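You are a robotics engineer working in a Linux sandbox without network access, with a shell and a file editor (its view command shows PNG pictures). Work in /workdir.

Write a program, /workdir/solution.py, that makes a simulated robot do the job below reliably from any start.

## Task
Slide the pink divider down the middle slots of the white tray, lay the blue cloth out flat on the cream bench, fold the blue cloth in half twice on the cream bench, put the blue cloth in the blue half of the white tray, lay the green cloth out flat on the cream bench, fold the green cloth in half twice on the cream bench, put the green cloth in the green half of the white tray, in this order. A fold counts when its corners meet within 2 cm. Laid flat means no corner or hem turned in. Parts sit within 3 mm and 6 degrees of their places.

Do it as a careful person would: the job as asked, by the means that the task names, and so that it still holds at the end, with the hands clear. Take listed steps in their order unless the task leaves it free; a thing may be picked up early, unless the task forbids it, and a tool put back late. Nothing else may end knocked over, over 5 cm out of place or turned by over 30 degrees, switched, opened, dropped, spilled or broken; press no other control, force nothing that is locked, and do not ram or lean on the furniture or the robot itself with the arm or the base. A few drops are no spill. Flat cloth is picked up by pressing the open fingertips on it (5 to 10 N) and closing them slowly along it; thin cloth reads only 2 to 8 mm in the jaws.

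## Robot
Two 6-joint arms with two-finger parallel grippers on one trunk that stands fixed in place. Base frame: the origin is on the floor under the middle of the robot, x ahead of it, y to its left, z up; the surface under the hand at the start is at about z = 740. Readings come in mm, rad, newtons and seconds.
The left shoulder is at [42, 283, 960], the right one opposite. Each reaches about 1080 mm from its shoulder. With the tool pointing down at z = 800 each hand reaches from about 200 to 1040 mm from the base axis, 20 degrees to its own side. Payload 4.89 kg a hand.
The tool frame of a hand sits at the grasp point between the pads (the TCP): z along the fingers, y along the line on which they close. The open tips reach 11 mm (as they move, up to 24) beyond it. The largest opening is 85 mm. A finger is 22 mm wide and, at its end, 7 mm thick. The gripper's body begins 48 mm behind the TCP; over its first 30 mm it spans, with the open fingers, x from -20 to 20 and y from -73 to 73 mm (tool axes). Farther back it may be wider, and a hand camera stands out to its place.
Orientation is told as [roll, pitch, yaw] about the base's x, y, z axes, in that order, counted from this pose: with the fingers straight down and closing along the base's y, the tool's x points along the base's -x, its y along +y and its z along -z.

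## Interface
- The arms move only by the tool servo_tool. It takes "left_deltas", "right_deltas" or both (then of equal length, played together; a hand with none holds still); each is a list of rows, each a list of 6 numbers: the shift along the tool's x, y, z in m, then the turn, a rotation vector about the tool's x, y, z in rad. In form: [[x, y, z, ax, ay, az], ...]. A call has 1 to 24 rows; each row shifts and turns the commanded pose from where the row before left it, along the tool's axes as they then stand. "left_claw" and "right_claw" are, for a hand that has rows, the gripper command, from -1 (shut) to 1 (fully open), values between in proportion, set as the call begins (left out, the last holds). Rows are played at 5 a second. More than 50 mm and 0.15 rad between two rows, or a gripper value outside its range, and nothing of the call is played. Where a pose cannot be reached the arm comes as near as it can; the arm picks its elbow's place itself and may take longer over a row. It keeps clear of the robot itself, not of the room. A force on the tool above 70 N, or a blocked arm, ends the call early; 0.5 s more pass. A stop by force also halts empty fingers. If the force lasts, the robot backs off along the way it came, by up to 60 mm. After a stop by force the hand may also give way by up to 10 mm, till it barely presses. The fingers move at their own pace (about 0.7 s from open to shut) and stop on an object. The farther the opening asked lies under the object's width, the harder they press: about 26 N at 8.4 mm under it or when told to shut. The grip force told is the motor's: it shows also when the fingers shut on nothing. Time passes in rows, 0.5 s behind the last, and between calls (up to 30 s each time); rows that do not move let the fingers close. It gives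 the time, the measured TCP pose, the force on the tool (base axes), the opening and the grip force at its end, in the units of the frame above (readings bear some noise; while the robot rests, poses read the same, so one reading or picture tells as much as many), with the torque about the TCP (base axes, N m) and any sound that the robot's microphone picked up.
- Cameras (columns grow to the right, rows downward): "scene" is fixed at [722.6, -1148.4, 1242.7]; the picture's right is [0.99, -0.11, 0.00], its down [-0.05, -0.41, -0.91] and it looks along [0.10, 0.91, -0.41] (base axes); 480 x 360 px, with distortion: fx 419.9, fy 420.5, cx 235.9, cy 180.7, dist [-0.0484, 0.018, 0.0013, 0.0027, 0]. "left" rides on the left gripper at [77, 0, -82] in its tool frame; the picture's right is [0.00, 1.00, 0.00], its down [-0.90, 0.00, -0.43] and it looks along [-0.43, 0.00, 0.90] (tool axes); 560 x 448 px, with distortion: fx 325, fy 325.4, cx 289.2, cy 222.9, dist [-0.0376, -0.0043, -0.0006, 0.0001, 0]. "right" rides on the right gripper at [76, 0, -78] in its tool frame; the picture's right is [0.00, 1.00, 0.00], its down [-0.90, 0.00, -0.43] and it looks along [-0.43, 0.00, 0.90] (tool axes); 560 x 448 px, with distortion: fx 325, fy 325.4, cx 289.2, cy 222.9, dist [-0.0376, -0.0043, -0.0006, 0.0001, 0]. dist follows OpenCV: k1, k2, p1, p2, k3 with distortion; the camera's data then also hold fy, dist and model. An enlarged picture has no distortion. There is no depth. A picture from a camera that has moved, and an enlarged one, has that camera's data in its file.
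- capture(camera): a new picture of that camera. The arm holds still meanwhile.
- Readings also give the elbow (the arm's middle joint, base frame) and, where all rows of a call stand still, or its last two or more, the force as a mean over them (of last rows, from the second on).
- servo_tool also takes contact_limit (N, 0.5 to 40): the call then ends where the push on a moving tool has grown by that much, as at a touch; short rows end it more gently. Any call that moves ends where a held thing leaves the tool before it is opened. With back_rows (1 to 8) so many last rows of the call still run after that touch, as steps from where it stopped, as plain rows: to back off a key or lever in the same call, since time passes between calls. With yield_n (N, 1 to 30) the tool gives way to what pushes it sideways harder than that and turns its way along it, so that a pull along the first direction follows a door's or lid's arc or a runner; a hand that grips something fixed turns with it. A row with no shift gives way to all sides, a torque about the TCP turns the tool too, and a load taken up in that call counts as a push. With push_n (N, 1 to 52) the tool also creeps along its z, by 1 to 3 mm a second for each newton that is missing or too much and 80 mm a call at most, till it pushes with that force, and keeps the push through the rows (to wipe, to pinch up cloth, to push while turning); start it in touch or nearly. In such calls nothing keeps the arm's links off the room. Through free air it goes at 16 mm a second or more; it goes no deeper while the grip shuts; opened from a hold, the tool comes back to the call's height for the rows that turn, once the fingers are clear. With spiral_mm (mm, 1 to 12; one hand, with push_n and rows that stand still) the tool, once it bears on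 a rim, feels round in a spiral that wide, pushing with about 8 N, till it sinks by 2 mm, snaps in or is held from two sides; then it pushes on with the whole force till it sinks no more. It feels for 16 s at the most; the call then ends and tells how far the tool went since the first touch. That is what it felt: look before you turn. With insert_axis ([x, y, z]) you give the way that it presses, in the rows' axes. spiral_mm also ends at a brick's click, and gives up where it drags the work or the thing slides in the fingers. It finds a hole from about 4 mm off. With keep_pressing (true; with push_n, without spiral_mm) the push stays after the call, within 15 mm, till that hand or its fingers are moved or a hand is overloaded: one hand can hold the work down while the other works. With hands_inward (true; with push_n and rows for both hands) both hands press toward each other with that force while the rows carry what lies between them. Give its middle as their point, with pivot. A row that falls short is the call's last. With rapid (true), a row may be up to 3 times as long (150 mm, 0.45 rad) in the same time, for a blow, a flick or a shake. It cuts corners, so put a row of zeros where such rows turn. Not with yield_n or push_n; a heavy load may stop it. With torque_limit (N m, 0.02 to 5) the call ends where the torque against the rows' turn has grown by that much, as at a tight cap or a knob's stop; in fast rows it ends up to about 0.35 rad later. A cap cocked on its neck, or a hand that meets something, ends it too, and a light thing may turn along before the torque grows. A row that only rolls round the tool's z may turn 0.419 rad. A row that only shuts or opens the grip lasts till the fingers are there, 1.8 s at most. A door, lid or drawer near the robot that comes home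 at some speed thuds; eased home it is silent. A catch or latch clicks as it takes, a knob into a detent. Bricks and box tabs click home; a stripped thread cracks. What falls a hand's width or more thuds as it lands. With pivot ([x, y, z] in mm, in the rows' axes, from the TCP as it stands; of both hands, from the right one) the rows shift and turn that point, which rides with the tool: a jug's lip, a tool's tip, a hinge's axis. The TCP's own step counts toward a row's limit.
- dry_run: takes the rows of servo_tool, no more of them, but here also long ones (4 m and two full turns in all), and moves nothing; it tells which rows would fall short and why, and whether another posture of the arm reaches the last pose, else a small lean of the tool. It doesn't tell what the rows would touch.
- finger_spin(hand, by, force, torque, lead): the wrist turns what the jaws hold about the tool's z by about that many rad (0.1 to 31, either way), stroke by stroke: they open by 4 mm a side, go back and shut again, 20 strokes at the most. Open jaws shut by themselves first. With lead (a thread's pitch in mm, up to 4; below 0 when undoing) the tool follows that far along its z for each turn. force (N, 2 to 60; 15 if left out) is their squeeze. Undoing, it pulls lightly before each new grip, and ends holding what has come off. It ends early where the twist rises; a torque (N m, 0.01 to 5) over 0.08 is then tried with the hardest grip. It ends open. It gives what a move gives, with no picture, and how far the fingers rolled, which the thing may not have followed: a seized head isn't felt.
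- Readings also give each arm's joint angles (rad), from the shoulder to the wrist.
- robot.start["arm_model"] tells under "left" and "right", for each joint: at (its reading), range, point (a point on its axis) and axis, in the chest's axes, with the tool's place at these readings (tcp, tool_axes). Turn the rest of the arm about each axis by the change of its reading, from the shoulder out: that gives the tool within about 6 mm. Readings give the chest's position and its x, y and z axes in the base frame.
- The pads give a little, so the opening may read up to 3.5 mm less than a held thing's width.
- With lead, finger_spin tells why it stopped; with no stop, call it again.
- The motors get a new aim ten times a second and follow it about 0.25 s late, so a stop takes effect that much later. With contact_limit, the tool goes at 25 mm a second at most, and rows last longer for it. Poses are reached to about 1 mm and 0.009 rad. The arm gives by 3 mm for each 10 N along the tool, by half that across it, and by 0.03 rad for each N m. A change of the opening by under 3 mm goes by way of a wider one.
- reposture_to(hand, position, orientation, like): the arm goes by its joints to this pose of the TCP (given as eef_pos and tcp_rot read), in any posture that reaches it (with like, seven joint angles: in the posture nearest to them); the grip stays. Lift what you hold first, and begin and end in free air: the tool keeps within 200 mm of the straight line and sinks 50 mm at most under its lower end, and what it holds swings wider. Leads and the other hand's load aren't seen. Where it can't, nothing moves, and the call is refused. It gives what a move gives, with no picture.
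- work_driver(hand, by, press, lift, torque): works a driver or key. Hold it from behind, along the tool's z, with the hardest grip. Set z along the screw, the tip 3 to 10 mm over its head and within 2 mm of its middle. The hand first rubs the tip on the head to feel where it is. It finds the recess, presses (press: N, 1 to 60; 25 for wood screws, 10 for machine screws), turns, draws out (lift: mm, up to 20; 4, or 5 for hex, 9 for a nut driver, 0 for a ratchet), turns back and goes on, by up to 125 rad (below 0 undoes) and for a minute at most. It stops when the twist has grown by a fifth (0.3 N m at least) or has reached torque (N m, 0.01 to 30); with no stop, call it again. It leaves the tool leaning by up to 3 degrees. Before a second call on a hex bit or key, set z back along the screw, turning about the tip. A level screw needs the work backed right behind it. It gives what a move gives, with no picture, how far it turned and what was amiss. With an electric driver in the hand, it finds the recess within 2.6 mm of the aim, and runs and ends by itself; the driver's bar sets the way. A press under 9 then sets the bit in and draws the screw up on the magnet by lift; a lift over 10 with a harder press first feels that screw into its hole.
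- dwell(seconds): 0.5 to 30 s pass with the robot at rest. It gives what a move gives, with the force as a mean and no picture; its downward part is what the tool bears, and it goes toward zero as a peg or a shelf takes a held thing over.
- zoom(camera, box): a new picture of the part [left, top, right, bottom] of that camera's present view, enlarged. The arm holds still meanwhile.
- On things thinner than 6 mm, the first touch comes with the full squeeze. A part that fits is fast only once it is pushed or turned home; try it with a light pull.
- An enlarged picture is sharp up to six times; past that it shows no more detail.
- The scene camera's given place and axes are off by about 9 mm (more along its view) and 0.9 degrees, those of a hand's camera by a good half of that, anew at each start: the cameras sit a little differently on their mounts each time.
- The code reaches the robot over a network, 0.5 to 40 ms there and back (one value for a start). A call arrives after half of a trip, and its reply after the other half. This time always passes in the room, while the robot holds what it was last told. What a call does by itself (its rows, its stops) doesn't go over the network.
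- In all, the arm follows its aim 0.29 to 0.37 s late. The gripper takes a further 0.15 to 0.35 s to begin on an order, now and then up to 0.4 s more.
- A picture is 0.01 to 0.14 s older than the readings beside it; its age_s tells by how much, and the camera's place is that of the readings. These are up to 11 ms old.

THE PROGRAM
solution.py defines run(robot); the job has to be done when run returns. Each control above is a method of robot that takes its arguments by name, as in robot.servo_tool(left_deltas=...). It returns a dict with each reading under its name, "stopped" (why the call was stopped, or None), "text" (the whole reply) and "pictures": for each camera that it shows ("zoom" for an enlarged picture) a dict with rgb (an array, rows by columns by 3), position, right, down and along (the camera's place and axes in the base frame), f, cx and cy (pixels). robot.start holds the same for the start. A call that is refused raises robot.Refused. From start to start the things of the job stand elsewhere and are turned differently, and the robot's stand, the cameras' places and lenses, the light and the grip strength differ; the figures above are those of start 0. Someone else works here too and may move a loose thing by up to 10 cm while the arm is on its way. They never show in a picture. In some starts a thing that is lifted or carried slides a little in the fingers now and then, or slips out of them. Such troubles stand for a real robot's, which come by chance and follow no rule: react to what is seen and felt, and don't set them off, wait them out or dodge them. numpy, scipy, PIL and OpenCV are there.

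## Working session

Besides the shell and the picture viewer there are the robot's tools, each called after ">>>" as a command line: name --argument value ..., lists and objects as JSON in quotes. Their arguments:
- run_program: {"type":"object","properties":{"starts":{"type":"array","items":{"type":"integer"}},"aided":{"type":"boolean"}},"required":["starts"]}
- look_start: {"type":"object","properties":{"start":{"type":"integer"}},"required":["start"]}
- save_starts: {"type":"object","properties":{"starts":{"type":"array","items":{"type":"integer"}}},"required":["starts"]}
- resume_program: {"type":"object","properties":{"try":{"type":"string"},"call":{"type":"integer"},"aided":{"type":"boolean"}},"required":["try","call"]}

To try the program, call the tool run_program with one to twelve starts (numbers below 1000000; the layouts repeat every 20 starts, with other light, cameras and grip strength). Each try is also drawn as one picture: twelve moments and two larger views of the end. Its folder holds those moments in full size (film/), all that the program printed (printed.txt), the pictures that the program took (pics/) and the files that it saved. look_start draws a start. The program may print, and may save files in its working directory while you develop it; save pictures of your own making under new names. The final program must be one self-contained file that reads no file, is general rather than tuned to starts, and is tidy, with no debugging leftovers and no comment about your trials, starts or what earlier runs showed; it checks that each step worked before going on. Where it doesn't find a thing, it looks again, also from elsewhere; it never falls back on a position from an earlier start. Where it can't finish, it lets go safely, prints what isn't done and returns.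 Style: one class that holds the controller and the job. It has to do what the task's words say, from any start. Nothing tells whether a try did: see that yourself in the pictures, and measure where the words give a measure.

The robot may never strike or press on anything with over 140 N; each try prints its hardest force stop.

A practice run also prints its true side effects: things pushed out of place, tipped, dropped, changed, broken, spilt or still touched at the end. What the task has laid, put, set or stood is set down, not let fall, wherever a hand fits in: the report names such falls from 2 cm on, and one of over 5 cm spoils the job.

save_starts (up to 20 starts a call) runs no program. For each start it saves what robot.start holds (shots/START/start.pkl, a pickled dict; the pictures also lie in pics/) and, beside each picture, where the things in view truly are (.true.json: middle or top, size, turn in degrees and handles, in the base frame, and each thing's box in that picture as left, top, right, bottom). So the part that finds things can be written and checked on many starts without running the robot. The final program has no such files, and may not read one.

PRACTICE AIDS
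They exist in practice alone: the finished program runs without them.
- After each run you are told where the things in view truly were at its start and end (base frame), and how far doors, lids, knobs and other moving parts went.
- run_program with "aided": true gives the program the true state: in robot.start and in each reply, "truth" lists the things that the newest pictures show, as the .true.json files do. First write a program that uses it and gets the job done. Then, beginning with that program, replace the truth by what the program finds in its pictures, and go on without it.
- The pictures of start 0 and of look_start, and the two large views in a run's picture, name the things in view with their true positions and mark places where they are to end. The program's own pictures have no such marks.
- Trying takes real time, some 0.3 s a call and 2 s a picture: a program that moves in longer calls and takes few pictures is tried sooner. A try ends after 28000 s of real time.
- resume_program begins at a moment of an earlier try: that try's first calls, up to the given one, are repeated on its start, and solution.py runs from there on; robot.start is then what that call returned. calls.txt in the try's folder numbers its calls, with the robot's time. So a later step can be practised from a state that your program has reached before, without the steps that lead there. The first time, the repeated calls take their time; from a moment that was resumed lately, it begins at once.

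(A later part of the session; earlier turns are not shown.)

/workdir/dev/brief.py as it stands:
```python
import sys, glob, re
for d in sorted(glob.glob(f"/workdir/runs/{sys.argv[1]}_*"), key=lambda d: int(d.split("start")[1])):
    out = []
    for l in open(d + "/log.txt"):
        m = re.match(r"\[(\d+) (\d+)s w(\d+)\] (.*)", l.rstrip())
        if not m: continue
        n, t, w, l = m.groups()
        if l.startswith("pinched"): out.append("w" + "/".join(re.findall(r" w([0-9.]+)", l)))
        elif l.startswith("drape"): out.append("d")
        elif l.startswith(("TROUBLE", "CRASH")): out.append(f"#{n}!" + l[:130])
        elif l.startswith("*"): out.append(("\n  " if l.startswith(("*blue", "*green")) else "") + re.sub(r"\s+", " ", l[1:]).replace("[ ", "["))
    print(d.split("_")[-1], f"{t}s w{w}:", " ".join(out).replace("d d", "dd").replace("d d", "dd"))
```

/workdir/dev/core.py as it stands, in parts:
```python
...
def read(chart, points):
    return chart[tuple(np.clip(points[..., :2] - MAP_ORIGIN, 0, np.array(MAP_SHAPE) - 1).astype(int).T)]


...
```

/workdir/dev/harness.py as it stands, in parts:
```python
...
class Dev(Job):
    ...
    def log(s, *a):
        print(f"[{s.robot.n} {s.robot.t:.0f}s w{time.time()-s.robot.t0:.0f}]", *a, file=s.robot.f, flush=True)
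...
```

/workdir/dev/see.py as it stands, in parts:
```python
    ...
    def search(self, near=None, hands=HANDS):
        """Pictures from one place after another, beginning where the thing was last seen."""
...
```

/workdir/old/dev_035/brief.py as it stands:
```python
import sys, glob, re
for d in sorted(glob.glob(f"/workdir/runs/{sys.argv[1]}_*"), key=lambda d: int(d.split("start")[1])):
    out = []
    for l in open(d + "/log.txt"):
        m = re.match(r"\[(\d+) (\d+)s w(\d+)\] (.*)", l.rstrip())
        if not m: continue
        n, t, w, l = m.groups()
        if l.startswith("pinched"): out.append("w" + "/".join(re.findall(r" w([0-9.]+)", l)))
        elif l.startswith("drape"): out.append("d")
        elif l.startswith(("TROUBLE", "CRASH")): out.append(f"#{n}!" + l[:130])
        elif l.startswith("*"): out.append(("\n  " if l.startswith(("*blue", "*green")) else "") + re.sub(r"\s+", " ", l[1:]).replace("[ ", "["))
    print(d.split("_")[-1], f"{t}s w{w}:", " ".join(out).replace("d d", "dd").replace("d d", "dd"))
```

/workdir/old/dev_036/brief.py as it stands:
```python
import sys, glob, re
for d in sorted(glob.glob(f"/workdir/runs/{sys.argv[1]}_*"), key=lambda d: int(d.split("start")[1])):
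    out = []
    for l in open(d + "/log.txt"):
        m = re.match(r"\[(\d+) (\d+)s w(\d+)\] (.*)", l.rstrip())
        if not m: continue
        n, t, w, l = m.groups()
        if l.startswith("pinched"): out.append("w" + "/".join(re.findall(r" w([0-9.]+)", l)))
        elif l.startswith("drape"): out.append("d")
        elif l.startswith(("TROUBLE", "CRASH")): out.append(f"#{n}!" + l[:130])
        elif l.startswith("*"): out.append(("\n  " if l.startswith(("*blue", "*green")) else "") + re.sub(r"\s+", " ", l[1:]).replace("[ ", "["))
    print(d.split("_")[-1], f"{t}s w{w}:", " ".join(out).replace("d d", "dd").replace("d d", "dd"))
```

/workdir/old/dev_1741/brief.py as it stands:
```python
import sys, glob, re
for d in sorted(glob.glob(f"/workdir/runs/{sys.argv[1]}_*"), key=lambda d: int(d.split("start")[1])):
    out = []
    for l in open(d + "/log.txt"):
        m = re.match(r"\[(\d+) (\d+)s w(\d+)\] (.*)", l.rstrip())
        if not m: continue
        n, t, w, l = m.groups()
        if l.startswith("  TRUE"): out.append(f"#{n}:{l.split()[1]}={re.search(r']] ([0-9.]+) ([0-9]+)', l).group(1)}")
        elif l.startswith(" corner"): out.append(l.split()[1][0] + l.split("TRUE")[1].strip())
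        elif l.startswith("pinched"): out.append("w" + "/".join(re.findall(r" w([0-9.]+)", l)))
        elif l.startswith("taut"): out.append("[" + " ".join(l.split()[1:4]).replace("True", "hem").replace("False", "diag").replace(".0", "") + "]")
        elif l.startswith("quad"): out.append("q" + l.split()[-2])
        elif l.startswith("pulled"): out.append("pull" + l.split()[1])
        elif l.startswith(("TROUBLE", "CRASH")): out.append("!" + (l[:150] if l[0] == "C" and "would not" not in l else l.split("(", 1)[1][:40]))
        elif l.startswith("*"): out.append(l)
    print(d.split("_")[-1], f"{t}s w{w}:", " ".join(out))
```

>>> run_program --starts '[200,201,202,203,204,205,206,207,208,209,210,211]' --aided true

```text
start 200: the program ran to its end; ended at 681 s after 432 calls; force stops 0; side effects: none; picture: runs/052_start200/film.png
truly, at the start (base frame, mm): pink divider middle [882.0, -98.0, 769.0], turned -117.0 degrees; blue cloth middle [591.0, 192.0, 758.0], its own corners [[541.0, 289.0, 742.0], [538.0, 195.0, 741.0], [585.0, 93.0, 741.0], [669.0, 233.0, 742.0]], 31% lying open; cream bench top [768.0, -76.0, 740.0], turned -90.0 degrees; blue half of the white tray top [582.0, -386.0, 743.0], turned -90.0 degrees; green cloth middle [808.0, 244.0, 755.0], its own corners [[793.0, 214.0, 745.0], [809.0, 119.0, 741.0], [855.0, 172.0, 741.0], [855.0, 356.0, 741.0]], 37% lying open; green half of the white tray top [774.0, -386.0, 743.0], turned -90.0 degrees; white cloth tray middle [678.0, -386.0, 758.0], turned -90.0 degrees; wooden stand middle [882.0, -98.0, 749.0], turned -117.0 degrees
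truly, at the end (base frame, mm): pink divider middle [677.0, -385.0, 769.0], turned -90.0 degrees; blue cloth middle [573.0, -384.0, 748.0], its own corners [[509.0, -324.0, 747.0], [517.0, -317.0, 748.0], [519.0, -313.0, 745.0], [511.0, -320.0, 745.0]], 26% lying open; cream bench top [768.0, -76.0, 740.0], turned -90.0 degrees; blue half of the white tray top [581.0, -386.0, 743.0], turned -90.0 degrees; green cloth middle [770.0, -382.0, 748.0], its own corners [[707.0, -312.0, 745.0], [712.0, -317.0, 746.0], [709.0, -315.0, 747.0], [705.0, -321.0, 748.0]], 26% lying open; green half of the white tray top [773.0, -386.0, 743.0], turned -90.0 degrees; white cloth tray middle [677.0, -386.0, 758.0], turned -90.0 degrees; orange club t-shirt middle [671.0, 648.0, 785.0], its own corners (two of the hem, then the upper outer ends) [[630.0, 577.0, 742.0], [657.0, 615.0, 741.0], [790.0, 589.0, 745.0], [702.0, 582.0, 744.0]], the middle of its top edge [697.0, 645.0, 841.0], 14% lying open

start 201: the program ran to its end; ended at 617 s after 389 calls; force stops 0; side effects: none; picture: runs/052_start201/film.png
truly, at the start (base frame, mm): pink divider middle [885.0, -176.0, 769.0], turned -54.0 degrees; blue cloth middle [591.0, 192.0, 758.0], its own corners [[541.0, 290.0, 742.0], [538.0, 196.0, 741.0], [584.0, 94.0, 741.0], [669.0, 233.0, 742.0]], 31% lying open; cream bench top [768.0, -76.0, 740.0], turned -90.0 degrees; blue half of the white tray top [582.0, -386.0, 743.0], turned -90.0 degrees; green cloth middle [808.0, 245.0, 755.0], its own corners [[793.0, 214.0, 745.0], [809.0, 119.0, 741.0], [855.0, 172.0, 741.0], [855.0, 357.0, 741.0]], 37% lying open; green half of the white tray top [774.0, -386.0, 743.0], turned -90.0 degrees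; white cloth tray middle [678.0, -386.0, 758.0], turned -90.0 degrees; wooden stand middle [885.0, -176.0, 749.0], turned -54.0 degrees; orange club t-shirt middle [671.0, 648.0, 785.0], its own corners (two of the hem, then the upper outer ends) [[630.0, 577.0, 742.0], [656.0, 616.0, 741.0], [789.0, 590.0, 745.0], [702.0, 583.0, 744.0]], the middle of its top edge [697.0, 646.0, 841.0], 14% lying open
truly, at the end (base frame, mm): pink divider middle [677.0, -384.0, 769.0], turned -90.0 degrees; blue cloth middle [577.0, -383.0, 749.0], its own corners [[509.0, -322.0, 746.0], [521.0, -316.0, 747.0], [521.0, -315.0, 745.0], [515.0, -318.0, 745.0]], 26% lying open; cream bench top [768.0, -76.0, 740.0], turned -90.0 degrees; blue half of the white tray top [582.0, -384.0, 743.0], turned -90.0 degrees; green cloth middle [768.0, -377.0, 748.0], its own corners [[705.0, -314.0, 748.0], [703.0, -317.0, 745.0], [704.0, -312.0, 745.0], [707.0, -315.0, 749.0]], 27% lying open; green half of the white tray top [774.0, -383.0, 743.0], turned -90.0 degrees; white cloth tray middle [678.0, -384.0, 758.0], turned -90.0 degrees; orange club t-shirt middle [671.0, 648.0, 785.0], its own corners (two of the hem, then the upper outer ends) [[630.0, 577.0, 742.0], [656.0, 616.0, 741.0], [789.0, 590.0, 745.0], [702.0, 583.0, 744.0]], the middle of its top edge [697.0, 646.0, 841.0], 14% lying open

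start 202: the program ran to its end; ended at 577 s after 361 calls; force stops 0; side effects: none; picture: runs/052_start202/film.png
truly, at the start (base frame, mm): pink divider middle [886.0, -69.0, 769.0], turned -53.0 degrees; blue cloth middle [591.0, 192.0, 758.0], its own corners [[541.0, 289.0, 742.0], [538.0, 195.0, 741.0], [585.0, 93.0, 741.0], [669.0, 233.0, 742.0]], 31% lying open; cream bench top [768.0, -76.0, 740.0], turned -90.0 degrees; blue half of the white tray top [582.0, -386.0, 743.0], turned -90.0 degrees; green cloth middle [808.0, 244.0, 755.0], its own corners [[793.0, 214.0, 745.0], [809.0, 119.0, 741.0], [855.0, 172.0, 741.0], [855.0, 356.0, 741.0]], 37% lying open; green half of the white tray top [774.0, -386.0, 743.0], turned -90.0 degrees; white cloth tray middle [678.0, -386.0, 758.0], turned -90.0 degrees
truly, at the end (base frame, mm): pink divider middle [678.0, -384.0, 769.0], turned -90.0 degrees; blue cloth middle [577.0, -384.0, 747.0], its own corners [[513.0, -323.0, 748.0], [522.0, -314.0, 746.0], [519.0, -314.0, 745.0], [514.0, -318.0, 745.0]], 27% lying open; cream bench top [768.0, -76.0, 740.0], turned -90.0 degrees; blue half of the white tray top [582.0, -385.0, 743.0], turned -90.0 degrees; green cloth middle [771.0, -383.0, 747.0], its own corners [[712.0, -313.0, 748.0], [710.0, -318.0, 746.0], [706.0, -313.0, 745.0], [707.0, -325.0, 748.0]], 26% lying open; green half of the white tray top [774.0, -385.0, 743.0], turned -90.0 degrees; white cloth tray middle [678.0, -385.0, 758.0], turned -90.0 degrees; orange club t-shirt middle [671.0, 648.0, 785.0], its own corners (two of the hem, then the upper outer ends) [[630.0, 577.0, 742.0], [657.0, 615.0, 741.0], [790.0, 589.0, 745.0], [702.0, 582.0, 744.0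]], the middle of its top edge [697.0, 645.0, 841.0], 14% lying open

start 203: the program ran to its end; ended at 660 s after 439 calls; force stops 0; side effects: none; picture: runs/052_start203/film.png
truly, at the start (base frame, mm): pink divider middle [910.0, -87.0, 769.0], turned -82.0 degrees; blue cloth middle [591.0, 192.0, 758.0], its own corners [[541.0, 289.0, 742.0], [538.0, 195.0, 741.0], [585.0, 93.0, 741.0], [669.0, 233.0, 742.0]], 31% lying open; cream bench top [768.0, -76.0, 740.0], turned -90.0 degrees; blue half of the white tray top [582.0, -386.0, 743.0], turned -90.0 degrees; green cloth middle [808.0, 244.0, 755.0], its own corners [[793.0, 214.0, 745.0], [809.0, 119.0, 741.0], [855.0, 172.0, 741.0], [855.0, 356.0, 741.0]], 37% lying open; green half of the white tray top [774.0, -386.0, 743.0], turned -90.0 degrees; orange club t-shirt middle [671.0, 648.0, 785.0], its own corners (two of the hem, then the upper outer ends) [[630.0, 577.0, 742.0], [657.0, 615.0, 741.0], [790.0, 589.0, 745.0], [702.0, 582.0, 744.0]], the middle of its top edge [697.0, 645.0, 841.0], 14% lying open; white cloth tray middle [678.0, -386.0, 758.0], turned -90.0 degrees
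truly, at the end (base frame, mm): pink divider middle [678.0, -385.0, 769.0], turned -90.0 degrees; blue cloth middle [578.0, -382.0, 748.0], its own corners [[513.0, -320.0, 748.0], [519.0, -314.0, 747.0], [514.0, -315.0, 746.0], [513.0, -326.0, 748.0]], 26% lying open; cream bench top [768.0, -76.0, 740.0], turned -90.0 degrees; blue half of the white tray top [582.0, -385.0, 743.0], turned -90.0 degrees; green cloth middle [770.0, -382.0, 746.0], its own corners [[710.0, -314.0, 751.0], [709.0, -318.0, 746.0], [707.0, -313.0, 745.0], [707.0, -325.0, 750.0]], 27% lying open; green half of the white tray top [774.0, -384.0, 743.0], turned -90.0 degrees; white cloth tray middle [678.0, -385.0, 758.0], turned -90.0 degrees; orange club t-shirt middle [671.0, 648.0, 785.0], its own corners (two of the hem, then the upper outer ends) [[630.0, 577.0, 742.0], [657.0, 615.0, 741.0], [790.0, 589.0, 745.0], [702.0, 582.0, 744.0]], the middle of its top edge [697.0, 645.0, 841.0], 14% lying open
Starting over: the blue cloth does not lie neatly.

start 204: the program ran to its end; ended at 658 s after 428 calls; force stops 0; side effects: none; picture: runs/052_start204/film.png
truly, at the start (base frame, mm): pink divider middle [907.0, -119.0, 769.0], turned -115.0 degrees; blue cloth middle [591.0, 192.0, 758.0], its own corners [[541.0, 289.0, 742.0], [538.0, 195.0, 741.0], [585.0, 93.0, 741.0], [669.0, 233.0, 742.0]], 31% lying open; cream bench top [768.0, -76.0, 740.0], turned -90.0 degrees; blue half of the white tray top [582.0, -386.0, 743.0], turned -90.0 degrees; green cloth middle [808.0, 244.0, 755.0], its own corners [[793.0, 214.0, 745.0], [809.0, 119.0, 741.0], [855.0, 172.0, 741.0], [855.0, 356.0, 741.0]], 37% lying open; green half of the white tray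 top [774.0, -386.0, 743.0], turned -90.0 degrees; white cloth tray middle [678.0, -386.0, 758.0], turned -90.0 degrees; wooden stand middle [907.0, -119.0, 749.0], turned -115.0 degrees
truly, at the end (base frame, mm): pink divider middle [679.0, -384.0, 769.0], turned -90.0 degrees; blue cloth middle [580.0, -381.0, 747.0], its own corners [[517.0, -314.0, 750.0], [517.0, -315.0, 749.0], [515.0, -315.0, 745.0], [515.0, -322.0, 749.0]], 27% lying open; cream bench top [768.0, -76.0, 740.0], turned -90.0 degrees; blue half of the white tray top [582.0, -384.0, 743.0], turned -90.0 degrees; green cloth middle [770.0, -377.0, 747.0], its own corners [[706.0, -316.0, 749.0], [713.0, -311.0, 747.0], [709.0, -309.0, 746.0], [712.0, -311.0, 745.0]], 27% lying open; green half of the white tray top [774.0, -384.0, 743.0], turned -90.0 degrees; white cloth tray middle [678.0, -384.0, 758.0], turned -90.0 degrees; orange club t-shirt middle [671.0, 648.0, 785.0], its own corners (two of the hem, then the upper outer ends) [[630.0, 577.0, 742.0], [657.0, 615.0, 741.0], [790.0, 589.0, 745.0], [702.0, 582.0, 744.0]], the middle of its top edge [697.0, 645.0, 841.0], 14% lying open

start 205: the program ran to its end; ended at 579 s after 363 calls; force stops 0; side effects: none; picture: runs/052_start205/film.png
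truly, at the start (base frame, mm): pink divider middle [870.0, -150.0, 769.0], turned -118.0 degrees; blue cloth middle [591.0, 192.0, 758.0], its own corners [[541.0, 290.0, 742.0], [538.0, 196.0, 741.0], [584.0, 94.0, 741.0], [669.0, 233.0, 742.0]], 31% lying open; cream bench top [768.0, -76.0, 740.0], turned -90.0 degrees; blue half of the white tray top [582.0, -386.0, 743.0], turned -90.0 degrees; green cloth middle [808.0, 245.0, 755.0], its own corners [[793.0, 214.0, 745.0], [809.0, 119.0, 741.0], [855.0, 172.0, 741.0], [855.0, 357.0, 741.0]], 37% lying open; green half of the white tray top [774.0, -386.0, 743.0], turned -90.0 degrees; white cloth tray middle [678.0, -386.0, 758.0], turned -90.0 degrees; wooden stand middle [870.0, -150.0, 749.0], turned -118.0 degrees; orange club t-shirt middle [671.0, 648.0, 785.0], its own corners (two of the hem, then the upper outer ends) [[630.0, 577.0, 742.0], [656.0, 616.0, 741.0], [789.0, 590.0, 745.0], [702.0, 583.0, 744.0]], the middle of its top edge [697.0, 646.0, 841.0], 14% lying open
truly, at the end (base frame, mm): pink divider middle [677.0, -385.0, 769.0], turned -90.0 degrees; blue cloth middle [573.0, -377.0, 748.0], its own corners [[512.0, -314.0, 747.0], [517.0, -312.0, 746.0], [519.0, -310.0, 746.0], [514.0, -311.0, 745.0]], 26% lying open; cream bench top [768.0, -76.0, 740.0], turned -90.0 degrees; blue half of the white tray top [581.0, -385.0, 743.0], turned -90.0 degrees; green cloth middle [770.0, -381.0, 747.0], its own corners [[711.0, -315.0, 750.0], [715.0, -309.0, 746.0], [712.0, -307.0, 745.0], [709.0, -325.0, 749.0]], 27% lying open; green half of the white tray top [773.0, -385.0, 743.0], turned -90.0 degrees; white cloth tray middle [677.0, -385.0, 758.0], turned -90.0 degrees; orange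 club t-shirt middle [671.0, 648.0, 785.0], its own corners (two of the hem, then the upper outer ends) [[630.0, 577.0, 742.0], [656.0, 616.0, 741.0], [789.0, 590.0, 745.0], [702.0, 583.0, 744.0]], the middle of its top edge [697.0, 646.0, 841.0], 14% lying open

start 206: the program ran to its end; ended at 564 s after 360 calls; force stops 0; side effects: none; picture: runs/052_start206/film.png
truly, at the start (base frame, mm): pink divider middle [834.0, 20.0, 769.0], turned -71.0 degrees; blue cloth middle [591.0, 192.0, 758.0], its own corners [[541.0, 290.0, 742.0], [538.0, 196.0, 741.0], [584.0, 94.0, 741.0], [669.0, 233.0, 742.0]], 31% lying open; cream bench top [768.0, -76.0, 740.0], turned -90.0 degrees; blue half of the white tray top [582.0, -386.0, 743.0], turned -90.0 degrees; green cloth middle [808.0, 245.0, 755.0], its own corners [[793.0, 214.0, 745.0], [809.0, 119.0, 741.0], [855.0, 172.0, 741.0], [855.0, 357.0, 741.0]], 37% lying open; green half of the white tray top [774.0, -386.0, 743.0], turned -90.0 degrees; white cloth tray middle [678.0, -386.0, 758.0], turned -90.0 degrees; wooden stand middle [834.0, 20.0, 749.0], turned -71.0 degrees
truly, at the end (base frame, mm): pink divider middle [678.0, -384.0, 769.0], turned -90.0 degrees; blue cloth middle [577.0, -383.0, 748.0], its own corners [[512.0, -321.0, 747.0], [520.0, -317.0, 747.0], [516.0, -317.0, 746.0], [514.0, -319.0, 745.0]], 26% lying open; cream bench top [768.0, -76.0, 740.0], turned -90.0 degrees; blue half of the white tray top [582.0, -385.0, 743.0], turned -90.0 degrees; green cloth middle [776.0, -383.0, 749.0], its own corners [[712.0, -321.0, 750.0], [725.0, -309.0, 746.0], [714.0, -307.0, 745.0], [712.0, -330.0, 749.0]], 27% lying open; green half of the white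 tray top [774.0, -385.0, 743.0], turned -90.0 degrees; white cloth tray middle [678.0, -385.0, 758.0], turned -90.0 degrees; orange club t-shirt middle [671.0, 648.0, 785.0], its own corners (two of the hem, then the upper outer ends) [[630.0, 577.0, 742.0], [656.0, 616.0, 741.0], [789.0, 590.0, 745.0], [702.0, 583.0, 744.0]], the middle of its top edge [697.0, 646.0, 841.0], 14% lying open

start 207: the program ran to its end; ended at 534 s after 352 calls; force stops 0; side effects: none; picture: runs/052_start207/film.png
truly, at the start (base frame, mm): pink divider middle [902.0, -150.0, 769.0], turned -94.0 degrees; blue cloth middle [591.0, 192.0, 758.0], its own corners [[541.0, 290.0, 742.0], [538.0, 196.0, 741.0], [584.0, 94.0, 741.0], [669.0, 233.0, 742.0]], 31% lying open; cream bench top [768.0, -76.0, 740.0], turned -90.0 degrees; blue half of the white tray top [582.0, -386.0, 743.0], turned -90.0 degrees; green cloth middle [808.0, 245.0, 755.0], its own corners [[793.0, 214.0, 745.0], [809.0, 119.0, 741.0], [855.0, 172.0, 741.0], [855.0, 357.0, 741.0]], 37% lying open; green half of the white tray top [774.0, -386.0, 743.0], turned -90.0 degrees; white cloth tray middle [678.0, -386.0, 758.0], turned -90.0 degrees; wooden stand middle [902.0, -150.0, 749.0], turned -94.0 degrees
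truly, at the end (base frame, mm): pink divider middle [679.0, -385.0, 769.0], turned -90.0 degrees; blue cloth middle [578.0, -385.0, 747.0], its own corners [[515.0, -327.0, 747.0], [523.0, -316.0, 749.0], [518.0, -315.0, 745.0], [514.0, -321.0, 745.0]], 27% lying open; cream bench top [768.0, -76.0, 740.0], turned -90.0 degrees; blue half of the white tray top [582.0, -385.0, 743.0], turned -90.0 degrees; green cloth middle [771.0, -385.0, 747.0], its own corners [[708.0, -318.0, 747.0], [708.0, -321.0, 746.0], [707.0, -319.0, 745.0], [709.0, -327.0, 748.0]], 27% lying open; green half of the white tray top [774.0, -385.0, 743.0], turned -90.0 degrees; white cloth tray middle [678.0, -385.0, 758.0], turned -90.0 degrees; orange club t-shirt middle [671.0, 648.0, 785.0], its own corners (two of the hem, then the upper outer ends) [[630.0, 577.0, 742.0], [656.0, 616.0, 741.0], [789.0, 590.0, 745.0], [702.0, 583.0, 744.0]], the middle of its top edge [697.0, 646.0, 841.0], 14% lying open

start 208: the program ran to its end; ended at 747 s after 493 calls; force stops 0; side effects: none; picture: runs/052_start208/film.png
truly, at the start (base frame, mm): pink divider middle [887.0, -18.0, 769.0], turned -70.0 degrees; blue cloth middle [591.0, 192.0, 758.0], its own corners [[541.0, 289.0, 742.0], [538.0, 195.0, 741.0], [585.0, 93.0, 741.0], [669.0, 233.0, 742.0]], 31% lying open; cream bench top [768.0, -76.0, 740.0], turned -90.0 degrees; blue half of the white tray top [582.0, -386.0, 743.0], turned -90.0 degrees; green cloth middle [808.0, 244.0, 755.0], its own corners [[793.0, 214.0, 745.0], [809.0, 119.0, 741.0], [855.0, 172.0, 741.0], [855.0, 356.0, 741.0]], 37% lying open; green half of the white tray top [774.0, -386.0, 743.0], turned -90.0 degrees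; white cloth tray middle [678.0, -386.0, 758.0], turned -90.0 degrees
truly, at the end (base frame, mm): pink divider middle [679.0, -385.0, 769.0], turned -90.0 degrees; blue cloth middle [577.0, -381.0, 747.0], its own corners [[513.0, -316.0, 746.0], [513.0, -314.0, 745.0], [511.0, -320.0, 747.0], [515.0, -317.0, 747.0]], 26% lying open; cream bench top [768.0, -76.0, 740.0], turned -90.0 degrees; blue half of the white tray top [582.0, -385.0, 743.0], turned -90.0 degrees; green cloth middle [770.0, -382.0, 747.0], its own corners [[709.0, -315.0, 746.0], [712.0, -316.0, 745.0], [706.0, -319.0, 751.0], [711.0, -316.0, 747.0]], 26% lying open; green half of the white tray top [774.0, -384.0, 743.0], turned -90.0 degrees; white cloth tray middle [678.0, -384.0, 758.0], turned -90.0 degrees; orange club t-shirt middle [671.0, 648.0, 785.0], its own corners (two of the hem, then the upper outer ends) [[630.0, 577.0, 742.0], [657.0, 615.0, 741.0], [790.0, 589.0, 745.0], [702.0, 582.0, 744.0]], the middle of its top edge [697.0, 645.0, 841.0], 14% lying open
Starting over: the blue cloth is bunched in the fingers.

start 209: the program ran to its end; ended at 568 s after 378 calls; force stops 0; side effects: none; picture: runs/052_start209/film.png
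truly, at the start (base frame, mm): pink divider middle [888.0, -93.0, 769.0], turned -53.0 degrees; blue cloth middle [591.0, 192.0, 758.0], its own corners [[541.0, 290.0, 742.0], [538.0, 196.0, 741.0], [584.0, 94.0, 741.0], [669.0, 233.0, 742.0]], 31% lying open; cream bench top [768.0, -76.0, 740.0], turned -90.0 degrees; blue half of the white tray top [582.0, -386.0, 743.0], turned -90.0 degrees; green cloth middle [808.0, 245.0, 755.0], its own corners [[793.0, 214.0, 745.0], [809.0, 119.0, 741.0], [855.0, 172.0, 741.0], [855.0, 357.0, 741.0]], 37% lying open; green half of the white tray top [774.0, -386.0, 743.0], turned -90.0 degrees; white cloth tray middle [678.0, -386.0, 758.0], turned -90.0 degrees; wooden stand middle [888.0, -93.0, 749.0], turned -53.0 degrees
truly, at the end (base frame, mm): pink divider middle [678.0, -385.0, 769.0], turned -90.0 degrees; blue cloth middle [575.0, -382.0, 752.0], its own corners [[511.0, -322.0, 747.0], [514.0, -318.0, 746.0], [519.0, -307.0, 745.0], [510.0, -329.0, 748.0]], 26% lying open; cream bench top [768.0, -76.0, 740.0], turned -90.0 degrees; blue half of the white tray top [581.0, -385.0, 743.0], turned -90.0 degrees; green cloth middle [773.0, -377.0, 749.0], its own corners [[712.0, -316.0, 746.0], [715.0, -315.0, 745.0], [702.0, -314.0, 749.0], [715.0, -314.0, 746.0]], 27% lying open; green half of the white tray top [773.0, -384.0, 743.0], turned -90.0 degrees; white cloth tray middle [677.0, -385.0, 758.0], turned -90.0 degrees; orange club t-shirt middle [671.0, 648.0, 785.0], its own corners (two of the hem, then the upper outer ends) [[630.0, 577.0, 742.0], [656.0, 616.0, 741.0], [789.0, 590.0, 745.0], [702.0, 583.0, 744.0]], the middle of its top edge [697.0, 646.0, 841.0], 14% lying open

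start 210: the program ran to its end; ended at 700 s after 436 calls; force stops 0; side effects: none; picture: runs/052_start210/film.png
truly, at the start (base frame, mm): pink divider middle [883.0, 18.0, 769.0], turned -77.0 degrees; blue cloth middle [591.0, 192.0, 758.0], its own corners [[541.0, 289.0, 742.0], [538.0, 195.0, 741.0], [585.0, 93.0, 741.0], [669.0, 233.0, 742.0]], 31% lying open; cream bench top [768.0, -76.0, 740.0], turned -90.0 degrees; blue half of the white tray top [582.0, -386.0, 743.0], turned -90.0 degrees; green cloth middle [808.0, 244.0, 755.0], its own corners [[793.0, 214.0, 745.0], [809.0, 119.0, 741.0], [855.0, 172.0, 741.0], [855.0, 356.0, 741.0]], 37% lying open; green half of the white tray top [774.0, -386.0, 743.0], turned -90.0 degrees; white cloth tray middle [678.0, -386.0, 758.0], turned -90.0 degrees
truly, at the end (base frame, mm): pink divider middle [678.0, -385.0, 769.0], turned -90.0 degrees; blue cloth middle [575.0, -380.0, 751.0], its own corners [[514.0, -315.0, 747.0], [513.0, -316.0, 747.0], [512.0, -310.0, 745.0], [513.0, -318.0, 748.0]], 25% lying open; cream bench top [768.0, -76.0, 740.0], turned -90.0 degrees; blue half of the white tray top [581.0, -385.0, 743.0], turned -90.0 degrees; green cloth middle [767.0, -385.0, 748.0], its own corners [[704.0, -315.0, 746.0], [704.0, -317.0, 745.0], [702.0, -326.0, 751.0], [708.0, -321.0, 747.0]], 27% lying open; green half of the white tray top [773.0, -385.0, 743.0], turned -90.0 degrees; white cloth tray middle [677.0, -385.0, 758.0], turned -90.0 degrees; orange club t-shirt middle [671.0, 648.0, 785.0], its own corners (two of the hem, then the upper outer ends) [[630.0, 577.0, 742.0], [657.0, 615.0, 741.0], [790.0, 589.0, 745.0], [702.0, 582.0, 744.0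]], the middle of its top edge [697.0, 645.0, 841.0], 14% lying open

start 211: the program ran to its end; ended at 1156 s after 759 calls; force stops 0; side effects: none; picture: runs/052_start211/film.png
truly, at the start (base frame, mm): pink divider middle [896.0, -152.0, 769.0], turned -107.0 degrees; blue cloth middle [591.0, 192.0, 758.0], its own corners [[541.0, 289.0, 742.0], [538.0, 195.0, 741.0], [585.0, 93.0, 741.0], [669.0, 233.0, 742.0]], 31% lying open; cream bench top [768.0, -76.0, 740.0], turned -90.0 degrees; blue half of the white tray top [582.0, -386.0, 743.0], turned -90.0 degrees; green cloth middle [808.0, 244.0, 755.0], its own corners [[793.0, 214.0, 745.0], [809.0, 119.0, 741.0], [855.0, 172.0, 741.0], [855.0, 356.0, 741.0]], 37% lying open; green half of the white tray top [774.0, -386.0, 743.0], turned -90.0 degrees; white cloth tray middle [678.0, -386.0, 758.0], turned -90.0 degrees; wooden stand middle [896.0, -152.0, 749.0], turned -107.0 degrees
truly, at the end (base frame, mm): pink divider middle [678.0, -387.0, 769.0], turned -90.0 degrees; blue cloth middle [577.0, -378.0, 750.0], its own corners [[512.0, -321.0, 751.0], [522.0, -317.0, 748.0], [521.0, -309.0, 746.0], [516.0, -306.0, 745.0]], 26% lying open; cream bench top [768.0, -76.0, 740.0], turned -90.0 degrees; blue half of the white tray top [582.0, -386.0, 743.0], turned -90.0 degrees; green cloth middle [770.0, -383.0, 749.0], its own corners [[714.0, -319.0, 748.0], [714.0, -320.0, 747.0], [705.0, -314.0, 746.0], [706.0, -325.0, 746.0]], 26% lying open; green half of the white tray top [774.0, -386.0, 743.0], turned -90.0 degrees; white cloth tray middle [678.0, -386.0, 758.0], turned -90.0 degrees; orange club t-shirt middle [671.0, 648.0, 785.0], its own corners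 (two of the hem, then the upper outer ends) [[630.0, 577.0, 742.0], [657.0, 615.0, 741.0], [790.0, 589.0, 745.0], [702.0, 582.0, 744.0]], the middle of its top edge [697.0, 645.0, 841.0], 14% lying open
```

```bash
cd /workdir; python3 dev/brief.py 052 | sed 's/out \[[^]]*\] -\?[0-9]* /o /g; s/seen 1.0 0//' | cut -c1-420; python3 dev/trays.py '052_*' 8 236; grep -h coloured runs/052_*/log.txt | awk '{print $NF}' | sort -n | head -28 | tr '\n' ' '
```

```text
start200 678s w2059: home 0.4 
  blue dd o w1.4/1.7 z2 m1 [4 11] o o w1.8/2.1 z3 m2 13 o w3.0 z7 m2 15  0.01 
  green dddddd o w1.5/1.3 z2 m1 [7 4] o w2.0/2.0 z4 m2 7 o w3.2 z8 m2 10  0.013
start201 614s w1831: home 0.4 
  blue dd o w1.7/1.7 z2 m1 [12 10] o o w1.9/2.2 z3 m2 13 o w3.1 z7 m2 14  0.013 
  green ddd o w1.4/1.7 z2 m1 [1 8] o o w1.6/1.6 z4 m2 9 o w3.2 z9 m2 6  0.016
start202 574s w1686: home 1.3 
  blue dd o w1.6/1.7 z5 m1 [7 7] o o w2.1/2.1 z3 m2 9 o w3.3 z8 m2 13  0.013 
  green ddd o w1.5/1.3 z2 m1 [5 9] o w2.7/2.0 z4 m2 11 o w3.1 z8 m2 13  0.014
start203 657s w2004: home 0.3 
  blue ddd #134!TROUBLE the blue cloth does not lie neatly sides:1015 < overhang:1036 < fold:1067 < put_away:1140 m2 381 seen 0.89 7285 0.19 
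  blue dd o w1.6/1.6 z4 m1 [2 10] o w2.0/1.9 z4 m2 12 o w3.5 z8 m2 13  0.015 
  green ddd o w1.8/1.4 z15 m1 [12 11] o o w2.4/2.1 z14 m2 14 o w3.1 z11 m2 13  0.016
start204 655s w1974: home 0.5 
  blue dddd o w1.6/1.7 z16 m1 [3 18] o w1.9/1.8 z6 m2 6 o w3.2 z10 m2 8  0.015 
  green dddd o w1.7/1.6 z4 m1 [5 4] o o w1.9/1.9 z4 m2 10 o w3.2 z9 m2 9  0.014
start205 576s w1652: home 0.0 
  blue dd o w1.4/1.6 z2 m1 [5 8] o o w2.0/2.0 z3 m2 11 o w3.1 z7 m2 8  0.014 
  green ddd o w1.6/1.2 z2 m1 [0 5] o w2.1/1.7 z5 m2 12 o w3.2 z10 m2 19  0.015
start206 560s w1677: home 0.1 
  blue dd o w1.6/1.6 z2 m1 [6 3] o o w2.1/2.1 z4 m2 7 o w3.5 z7 m2 9  0.013 
  green ddd o w1.8/1.7 z2 m1 [6 13] o w2.1/2.1 z4 m2 15 o w3.1 z10 m2 25  0.014
start207 531s w1591: home -0.1 
  blue dd o w1.7/1.4 z2 m1 [8 5] o w2.0/1.9 z4 m2 14 o w2.8 z9 m2 14  0.012 
  green ddd o w1.6/1.7 z2 m1 [2 7] o w2.0/1.9 z4 m2 12 o w3.3 z8 m2 9  0.014
start208 744s w2335: home 0.0 
  blue dddd o w1.6/8.1 #162!TROUBLE the blue cloth is bunched in the fingers clamp:1056 < fold:1073 < put_away:1140 m2 386 seen 0.883 5283 0.181 
  blue dddd o w1.7/1.4 z2 m1 [2 4] o w1.9/2.0 z3 m2 5 o w3.0 z7 m2 7  0.011 
  green dd o w1.7/1.9 z2 m1 [1 6] o w2.1/1.9 z7 m2 6 o w2.9 z11 m2 9  0.015
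start209 565s w1827: home 1.0 
  blue dddd o w1.7/1.6 z16 m1 [1 16] o w2.1/2.1 z4 m2 9 o w2.8 z7 m2 24  0.013 
  green dd o w1.5/1.7 z2 m1 [3 11] o o w2.2/2.0 z5 m2 11 o w2.9 z9 m2 14  0.014
start210 697s w2151: home 1.3 
  blue dddd o w2.0/1.9 z21 m1 [2 22] o w2.2/2.0 z4 m2 8 o w3.1 z8 m2 9  0.021 
  green ddddd o w1.5/1.5 z10 m1 [8 7] o w2.0/1.9 z6 m2 8 o w2.9 z11 m2 12  0.015
start211 1153s w3566: home 1.4 
  blue ddd w12.3 shake w2.4 shake dddd w1.9 shake w12.4 shake ddddd o w1.6/1.5 z18 m1 [21 12] o w1.9/1.9 z9 m2 16 o w3.5 z13 m2 17  0.026 
  green dd w4.2 shake w1.9 shake ddddd o w1.8/1.8 z12 m1 [11 15] o o w2.0/1.9 z3 m2 14 o w3.1 z8 m2 11  0.025
0.887 0.893 0.895 0.898 0.899 0.905 0.905 0.908 0.909 0.911 0.912 0.912 0.915 0.917 0.921 0.923 0.923 0.928 0.929 0.929 0.94 0.941 0.943 0.954 0.994 0.995 0.995 0.996 
```

View /workdir/view/s.png

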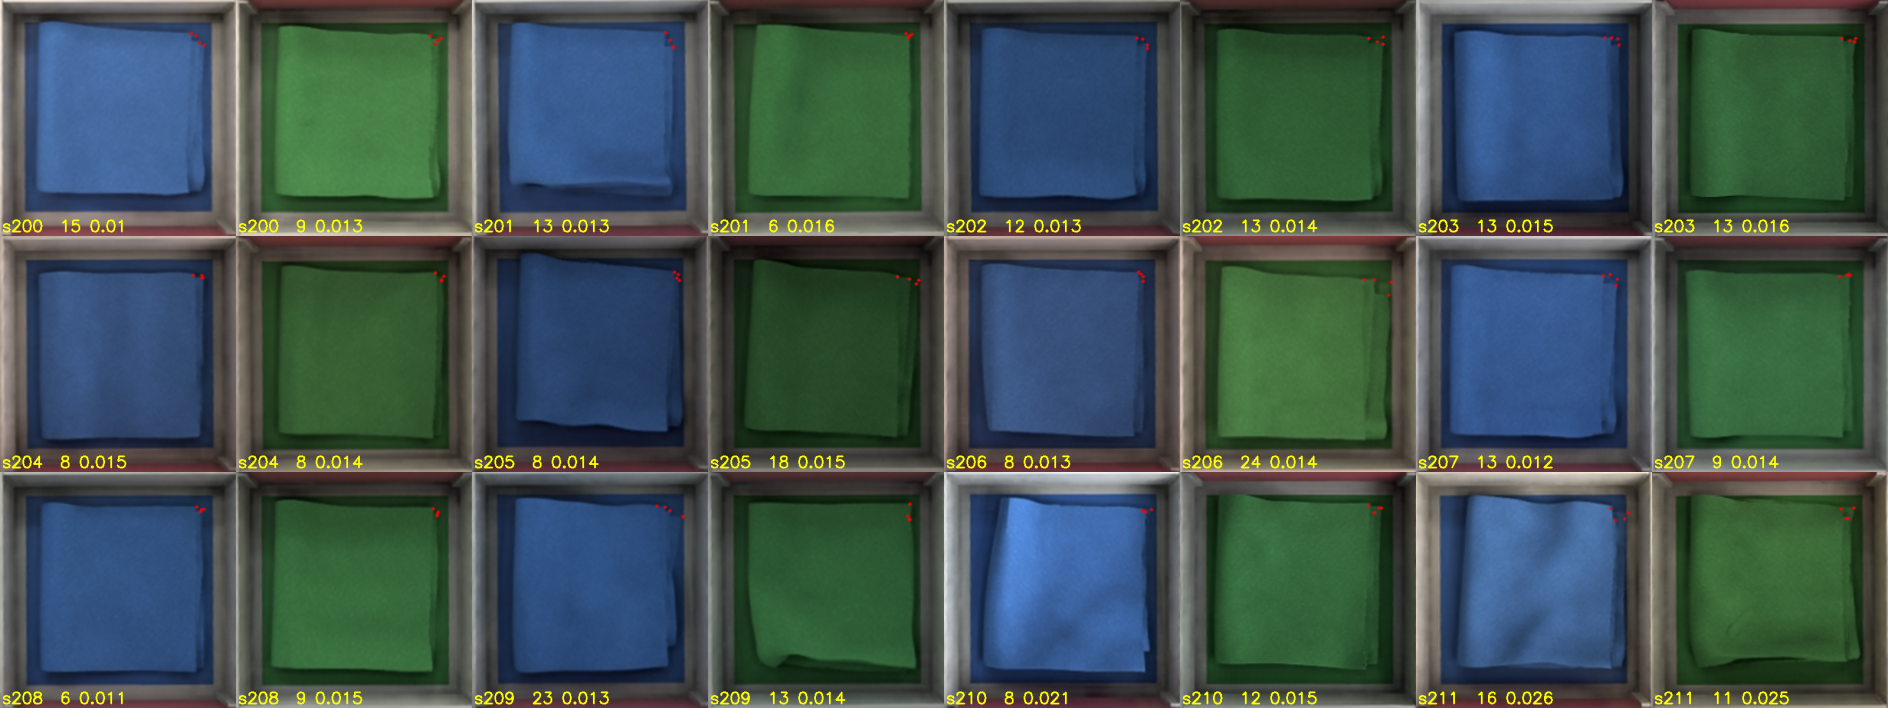

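```bash
cd /workdir && cat > dev/layers.py <<'E'
import sys,re,glob,numpy as np
np.set_printoptions(precision=0,suppress=True,linewidth=220)
rows=[]
for d in sorted(glob.glob(f"/workdir/runs/{sys.argv[1]}")):
    for part in re.split(r"\*(?:blue|green)",open(d+"/log.txt").read())[1:]:
        ev=[]
        for l in part.split("\n"):
            m=re.search(r"TRUE (\w*) (\[\[.*\]\])",l)
            if m: ev.append((m.group(1),np.array(eval(m.group(2)),float)))
        I=[i for i,e in enumerate(ev) if e[0]==""]
        if len(I)<3 or len(ev)<I[2]+2: continue
        mv=[ev[i][1][:,2]>ev[i][1][:,2].mean() for i in I[:2]]
        L=[np.flatnonzero((mv[0]==a)&(mv[1]==b))[0] for a,b in ((0,0),(1,0),(1,1),(0,1))]
        def rel(c,u,v): c=c[L]; r=c[1:]-c[0]; return np.r_[r@u,r@v]
        X,Y=np.eye(3)[:2]; k=2 if ev[I[1]+1][0]=="pre" else 1
        c=ev[I[0]+k][1][L]; f1=np.r_[(c[1]-c[0])[:2]*[1,-1 if c[0,1]<0 else 1],(c[2]-c[3])[:2]*[1,-1 if c[3,1]<0 else 1],0,c[0,1]]
        s=np.sin(np.radians(45))
        rows.append([f1,rel(ev[I[1]+1][1],X,Y),rel(ev[I[1]+k][1],X,Y),rel(ev[I[2]-1][1],np.array([-s,0,-s]),-Y),rel(ev[I[2]][1],np.array([0,.5,.87]),-X),rel(ev[I[2]+1][1],Y,-X),rel(ev[I[2]+k][1],Y,-X)])
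        if len(sys.argv)>2: print(d[-3:],*[r.astype(int) for r in np.array(rows[-1])[[2,3,5,6]]])
R=np.array(rows); np.set_printoptions(precision=1)
for i,n in enumerate(("fold1 (x,out)x2","fold2 pre","fold2","edge","held","tray pre","tray")): print(f"{n:16}",R[:,i].mean(0),R[:,i].std(0))
E
python3 dev/layers.py '052_*' v | tr -s ' '; python3 dev/layers.py '036_*' | head -4
```

```text
200 [10 5 3 -9 -7 -2] [ 7 -1 -3 -8 -6 0] [ 7 3 -4 -8 -5 3] [ 7 3 -4 -8 -6 2]
200 [-4 -3 -6 -6 -2 -3] [ -5 -8 -12 -6 -2 -1] [-5 -3 -9 -5 -2 2] [-5 -3 -9 -5 -2 2]
201 [ 4 4 -2 -8 -9 2] [ 2 1 -4 -7 -7 5] [ 3 2 -4 -6 -6 6] [ 3 2 -4 -6 -6 6]
201 [-7 0 -1 0 -5 -7] [-8 -3 -4 -1 -5 -7] [-5 -2 -3 1 -1 -3] [-5 -2 -3 1 -1 -3]
202 [ 5 6 -2 -4 -6 -1] [ 3 2 -6 -5 -8 0] [ 4 4 -5 -5 -8 1] [ 4 4 -5 -5 -8 1]
202 [-5 3 -7 -5 -9 -5] [ -7 -3 -12 -5 -9 -4] [ -5 0 -12 -4 -6 -1] [ -5 0 -12 -4 -6 -1]
203 [ 2 -8 -8 -9 -2 -5] [ -5 -12 -14 -7 0 -3] [ 1 -5 -11 -5 1 1] [ 1 -5 -11 -5 1 1]
203 [ -8 -2 -12 -1 -5 -2] [ -9 -8 -16 -3 -5 -3] [ -5 -1 -12 -2 -3 0] [ -5 -1 -12 -2 -3 0]
204 [-2 1 -3 -1 -2 -1] [-6 -4 -8 -3 -4 -3] [ 0 1 -7 -2 -2 0] [ 0 1 -7 -2 -2 0]
204 [ 2 1 -6 3 -2 5] [ 0 -2 -10 3 -2 5] [ 2 0 -5 3 -1 6] [ 2 0 -5 3 -1 6]
205 [ 6 2 0 -6 -2 3] [ 3 -2 -3 -6 -2 3] [ 2 -1 -2 -5 -3 3] [ 1 -1 -3 -5 -3 2]
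205 [ 0 -4 -11 -4 -3 -3] [ -3 -11 -16 -4 -2 -2] [ -2 -8 -18 -3 1 3] [ -2 -8 -18 -3 1 3]
206 [ 2 3 0 -2 -6 0] [ 1 0 -3 -1 -5 1] [ 2 2 -2 -2 -6 2] [ 2 2 -2 -2 -6 2]
206 [ -1 -8 -13 -13 -1 -6] [ -1 -11 -15 -14 -2 -7] [ -2 -14 -23 -11 2 2] [ -2 -14 -23 -11 2 2]
207 [ 6 9 -2 -3 -10 -3] [ 3 2 -7 -3 -10 -2] [ 6 5 -6 -4 -9 -1] [ 6 5 -6 -4 -9 -1]
207 [-6 -2 -9 -4 -5 -7] [ -6 -3 -11 -4 -5 -8] [-2 1 -8 -1 -1 -2] [-2 1 -8 -1 -1 -2]
208 [ 0 -3 -4 -1 -4 -1] [ 0 -4 -4 0 -3 0] [-2 -3 -6 0 -2 2] [-2 -3 -6 0 -2 2]
208 [ 2 2 2 1 -2 1] [ 1 0 -6 1 -2 1] [ 1 0 -3 3 1 6] [ 1 0 -3 3 1 6]
209 [-2 -5 -9 -1 0 0] [ -4 -7 -12 -1 0 0] [-11 -15 -22 4 8 8] [-11 -15 -22 5 8 9]
209 [-1 5 7 2 -6 4] [-2 2 3 3 -2 10] [ 0 2 2 3 0 13] [-1 1 1 3 0 13]
210 [-3 1 -3 -5 -8 -6] [-7 -4 -8 -5 -8 -6] [-6 -5 -8 -1 -2 -1] [-6 -5 -8 -1 -2 -1]
210 [-1 -4 -3 1 -6 -2] [-2 -7 -8 1 -5 -1] [ 2 -4 -9 1 -3 3] [ 2 -4 -9 0 -4 2]
211 [ 5 0 -2 -9 -16 -6] [ 3 -5 -11 -9 -14 -3] [ -4 -12 -16 -6 -6 5] [ -3 -11 -15 -5 -6 4]
211 [ -5 -1 -7 -11 -14 -7] [ -7 -4 -9 -8 -10 -4] [ -6 -5 -11 -9 -9 -1] [ -6 -5 -11 -9 -9 -1]
fold1 (x,out)x2 [ -5. -2.8 -3.8 -0.7 0. -135.6] [4.4 4.2 4.2 3.4 0. 2.7]
fold2 pre [-0.2 -0.2 -4.5 -4. -5.5 -2.1] [4.4 4.2 4.7 4.3 4. 3.7]
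fold2 [-0. 0.1 -4.1 -4. -5.5 -2.2] [4.5 4.2 4.8 4.2 3.9 3.5]
edge [-2.1 -4.2 -8.7 -3.8 -4.9 -1.2] [4.7 4.3 4.7 4. 3.5 4.1]
held [ 1.1 2.3 -0.5 -1.1 -1. 3.9] [3.9 3.5 4.6 5.1 5.3 4.5]
tray pre [-1. -2.4 -8.5 -2.7 -2.6 2.4] [4.2 5.3 6.2 3.9 3.8 3.5]
tray [-1.1 -2.4 -8.5 -2.6 -2.7 2.2] [4.2 5.2 6. 3.9 3.9 3.6]Traceback (most recent call last):
  File "/workdir/dev/layers.py", line 21, in <module>
    for i,n in enumerate(("fold1 (x,out)x2","fold2 pre","fold2","edge","held","tray pre","tray")): print(f"{n:16}",R[:,i].mean(0),R[:,i].std(0))
                                                                                                                   ~^^^^^
IndexError: too many indices for array: array is 1-dimensional, but 2 were indexed
```

```bash
cd /workdir && python3 - <<'E'
import sys,re,glob,numpy as np,collections
T=collections.defaultdict(list); F=collections.defaultdict(list); Z=collections.defaultdict(list)
for d in sorted(glob.glob("/workdir/runs/03[56]_*")+glob.glob("/workdir/runs/052_*")):
    parts=re.split(r"\*(blue|green)",open(d+"/log.txt").read())[1:]
    for col,part in zip(parts[::2],parts[1::2]):
        last=None; top=None; n=0
        for l in part.split("\n"):
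            m=re.search(r"TRUE (\w*) (\[\[.*\]\])",l)
            if m: last=np.array(eval(m.group(2)),float)
            if m and m.group(1)=="":
                n+=1
                if n==1: top=last[:,2]>last[:,2].mean()
                if n==2: top2=(last[:,2]>last[:,2].mean())&~top
            if "pinched l" in l and " r:" in l and top is None:
                face=int(np.sign(np.cross(last[1]-last[0],last[2]-last[1])[2]))
                for i in range(4):
                    if last[i,0]>600: F[col,face,i].append(int(last[i,2]-741))
            if "*m1" in l:
                for i in np.flatnonzero(top): T[col,face,int(i),"L" if last[i,1]>0 else "R"].append(int(last[i,2]-741))
            if "*seen 1.0" in l and n>=3:
                for i in np.flatnonzero(top2): Z[col,face,int(i)].append(int(last[i,2]-745))
for k in sorted(T): print("top1",k,T[k])
for k in sorted(F): print("flat",k,F[k])
for k in sorted(Z): print("tray",k,Z[k])
E
```

```text
top1 ('blue', 1, 0, 'L') [0, 0, 1, 0, 0, 1, 1, 0, 0, 0, 0, 0]
top1 ('blue', 1, 0, 'R') [0, 0, 1, 0, 0, 1]
top1 ('blue', 1, 1, 'L') [2, 4, 1, 0, 4, 1, 0, 0, 15]
top1 ('blue', 1, 1, 'R') [15, 15, 12, 16, 17, 4, 2, 11, 3, 15, 15, 18]
top1 ('blue', 1, 2, 'L') [0, 1, 0, 2, 0, 0, 0, 1, 1, 1]
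top1 ('blue', 1, 2, 'R') [1, 0, 1, 1, 1, 1, 1, 1, 2]
top1 ('blue', 1, 3, 'L') [0, 1, 0, 1, 1, 1]
top1 ('blue', 1, 3, 'R') [2, 1, 2, 1, 1, 1, 5, 2, 0, 0]
top1 ('green', -1, 1, 'R') [1]
top1 ('green', -1, 2, 'L') [0]
top1 ('green', 1, 0, 'L') [0, 0, 0, 2, 0, 0, 0, 0, 0, 0, 0, 10, 0, 0, 0, 4]
top1 ('green', 1, 0, 'R') [2, 0, 1, 0, 0, 0, 0, 1, 0, 8]
top1 ('green', 1, 1, 'L') [1, 3, 2, 1]
top1 ('green', 1, 1, 'R') [0, 0, 1, 0, 1, 0, 0, 0, 0, 1, 1, 1, 1, 1, 1, 3]
top1 ('green', 1, 2, 'L') [3, 1, 3, 5, 3, 3]
top1 ('green', 1, 2, 'R') [3, 1, 2, 3]
top1 ('green', 1, 3, 'L') [1, 1, 1, 1, 1, 0, 1, 1, 1, 1]
top1 ('green', 1, 3, 'R') [1, 1, 4, 1, 1, 1]
flat ('blue', 1, 0) [4, 1, 2, 2, 1, 2, 3, 2, 1, 1, 1, 0, 1, 1, 2, 0, 1, 1, 0]
flat ('blue', 1, 1) [0, 0, 0, 0, 0, 0, 0, 0, 0, 0, 0, 0, 0, 0, 0, 0]
flat ('blue', 1, 2) [0, 0, 0, 0, 0, 0, 0, 0, 0, 0, 4, 0, 0, 0, 0, 1, 0, 0, 0]
flat ('blue', 1, 3) [0, 0, 0, 0, 0, 1, 0, 1, 0, 0, 1, 1, 1, 0, 0, 1, 1, 1, 0, 0, 0, 0]
flat ('green', -1, 0) [0]
flat ('green', -1, 3) [0]
flat ('green', 1, 0) [0, 3, 0, 4, 4, 5, 0, 4, 0, 1]
flat ('green', 1, 1) [1, 1, 1, 0, 2, 3, 0, 5, 0, 0, 0, 0, 0, 0, 0, 0]
flat ('green', 1, 2) [0, 0, 0, 0, 0, 0, 0, 0, 0, 0, 0, 0, 0, 0, 0, 0, 0, 0, 0, 0, 0, 0, 0, 0, 0, 2]
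flat ('green', 1, 3) [0, 0, 0, 0, 0, 0, 0, 0, 0, 0, 0, 0, 0, 0, 0, 0, 0, 0, 0, 11]
tray ('blue', 1, 0) [2, 1, 3, 2, 2, 2, 6]
tray ('blue', 1, 2) [2]
tray ('blue', 1, 3) [3, 4, 3, 3]
tray ('green', -1, 3) [3]
tray ('green', 1, 0) [4]
tray ('green', 1, 2) [6, 4, 6]
tray ('green', 1, 3) [4, 3, 5, 4, 4, 3, 1]
```

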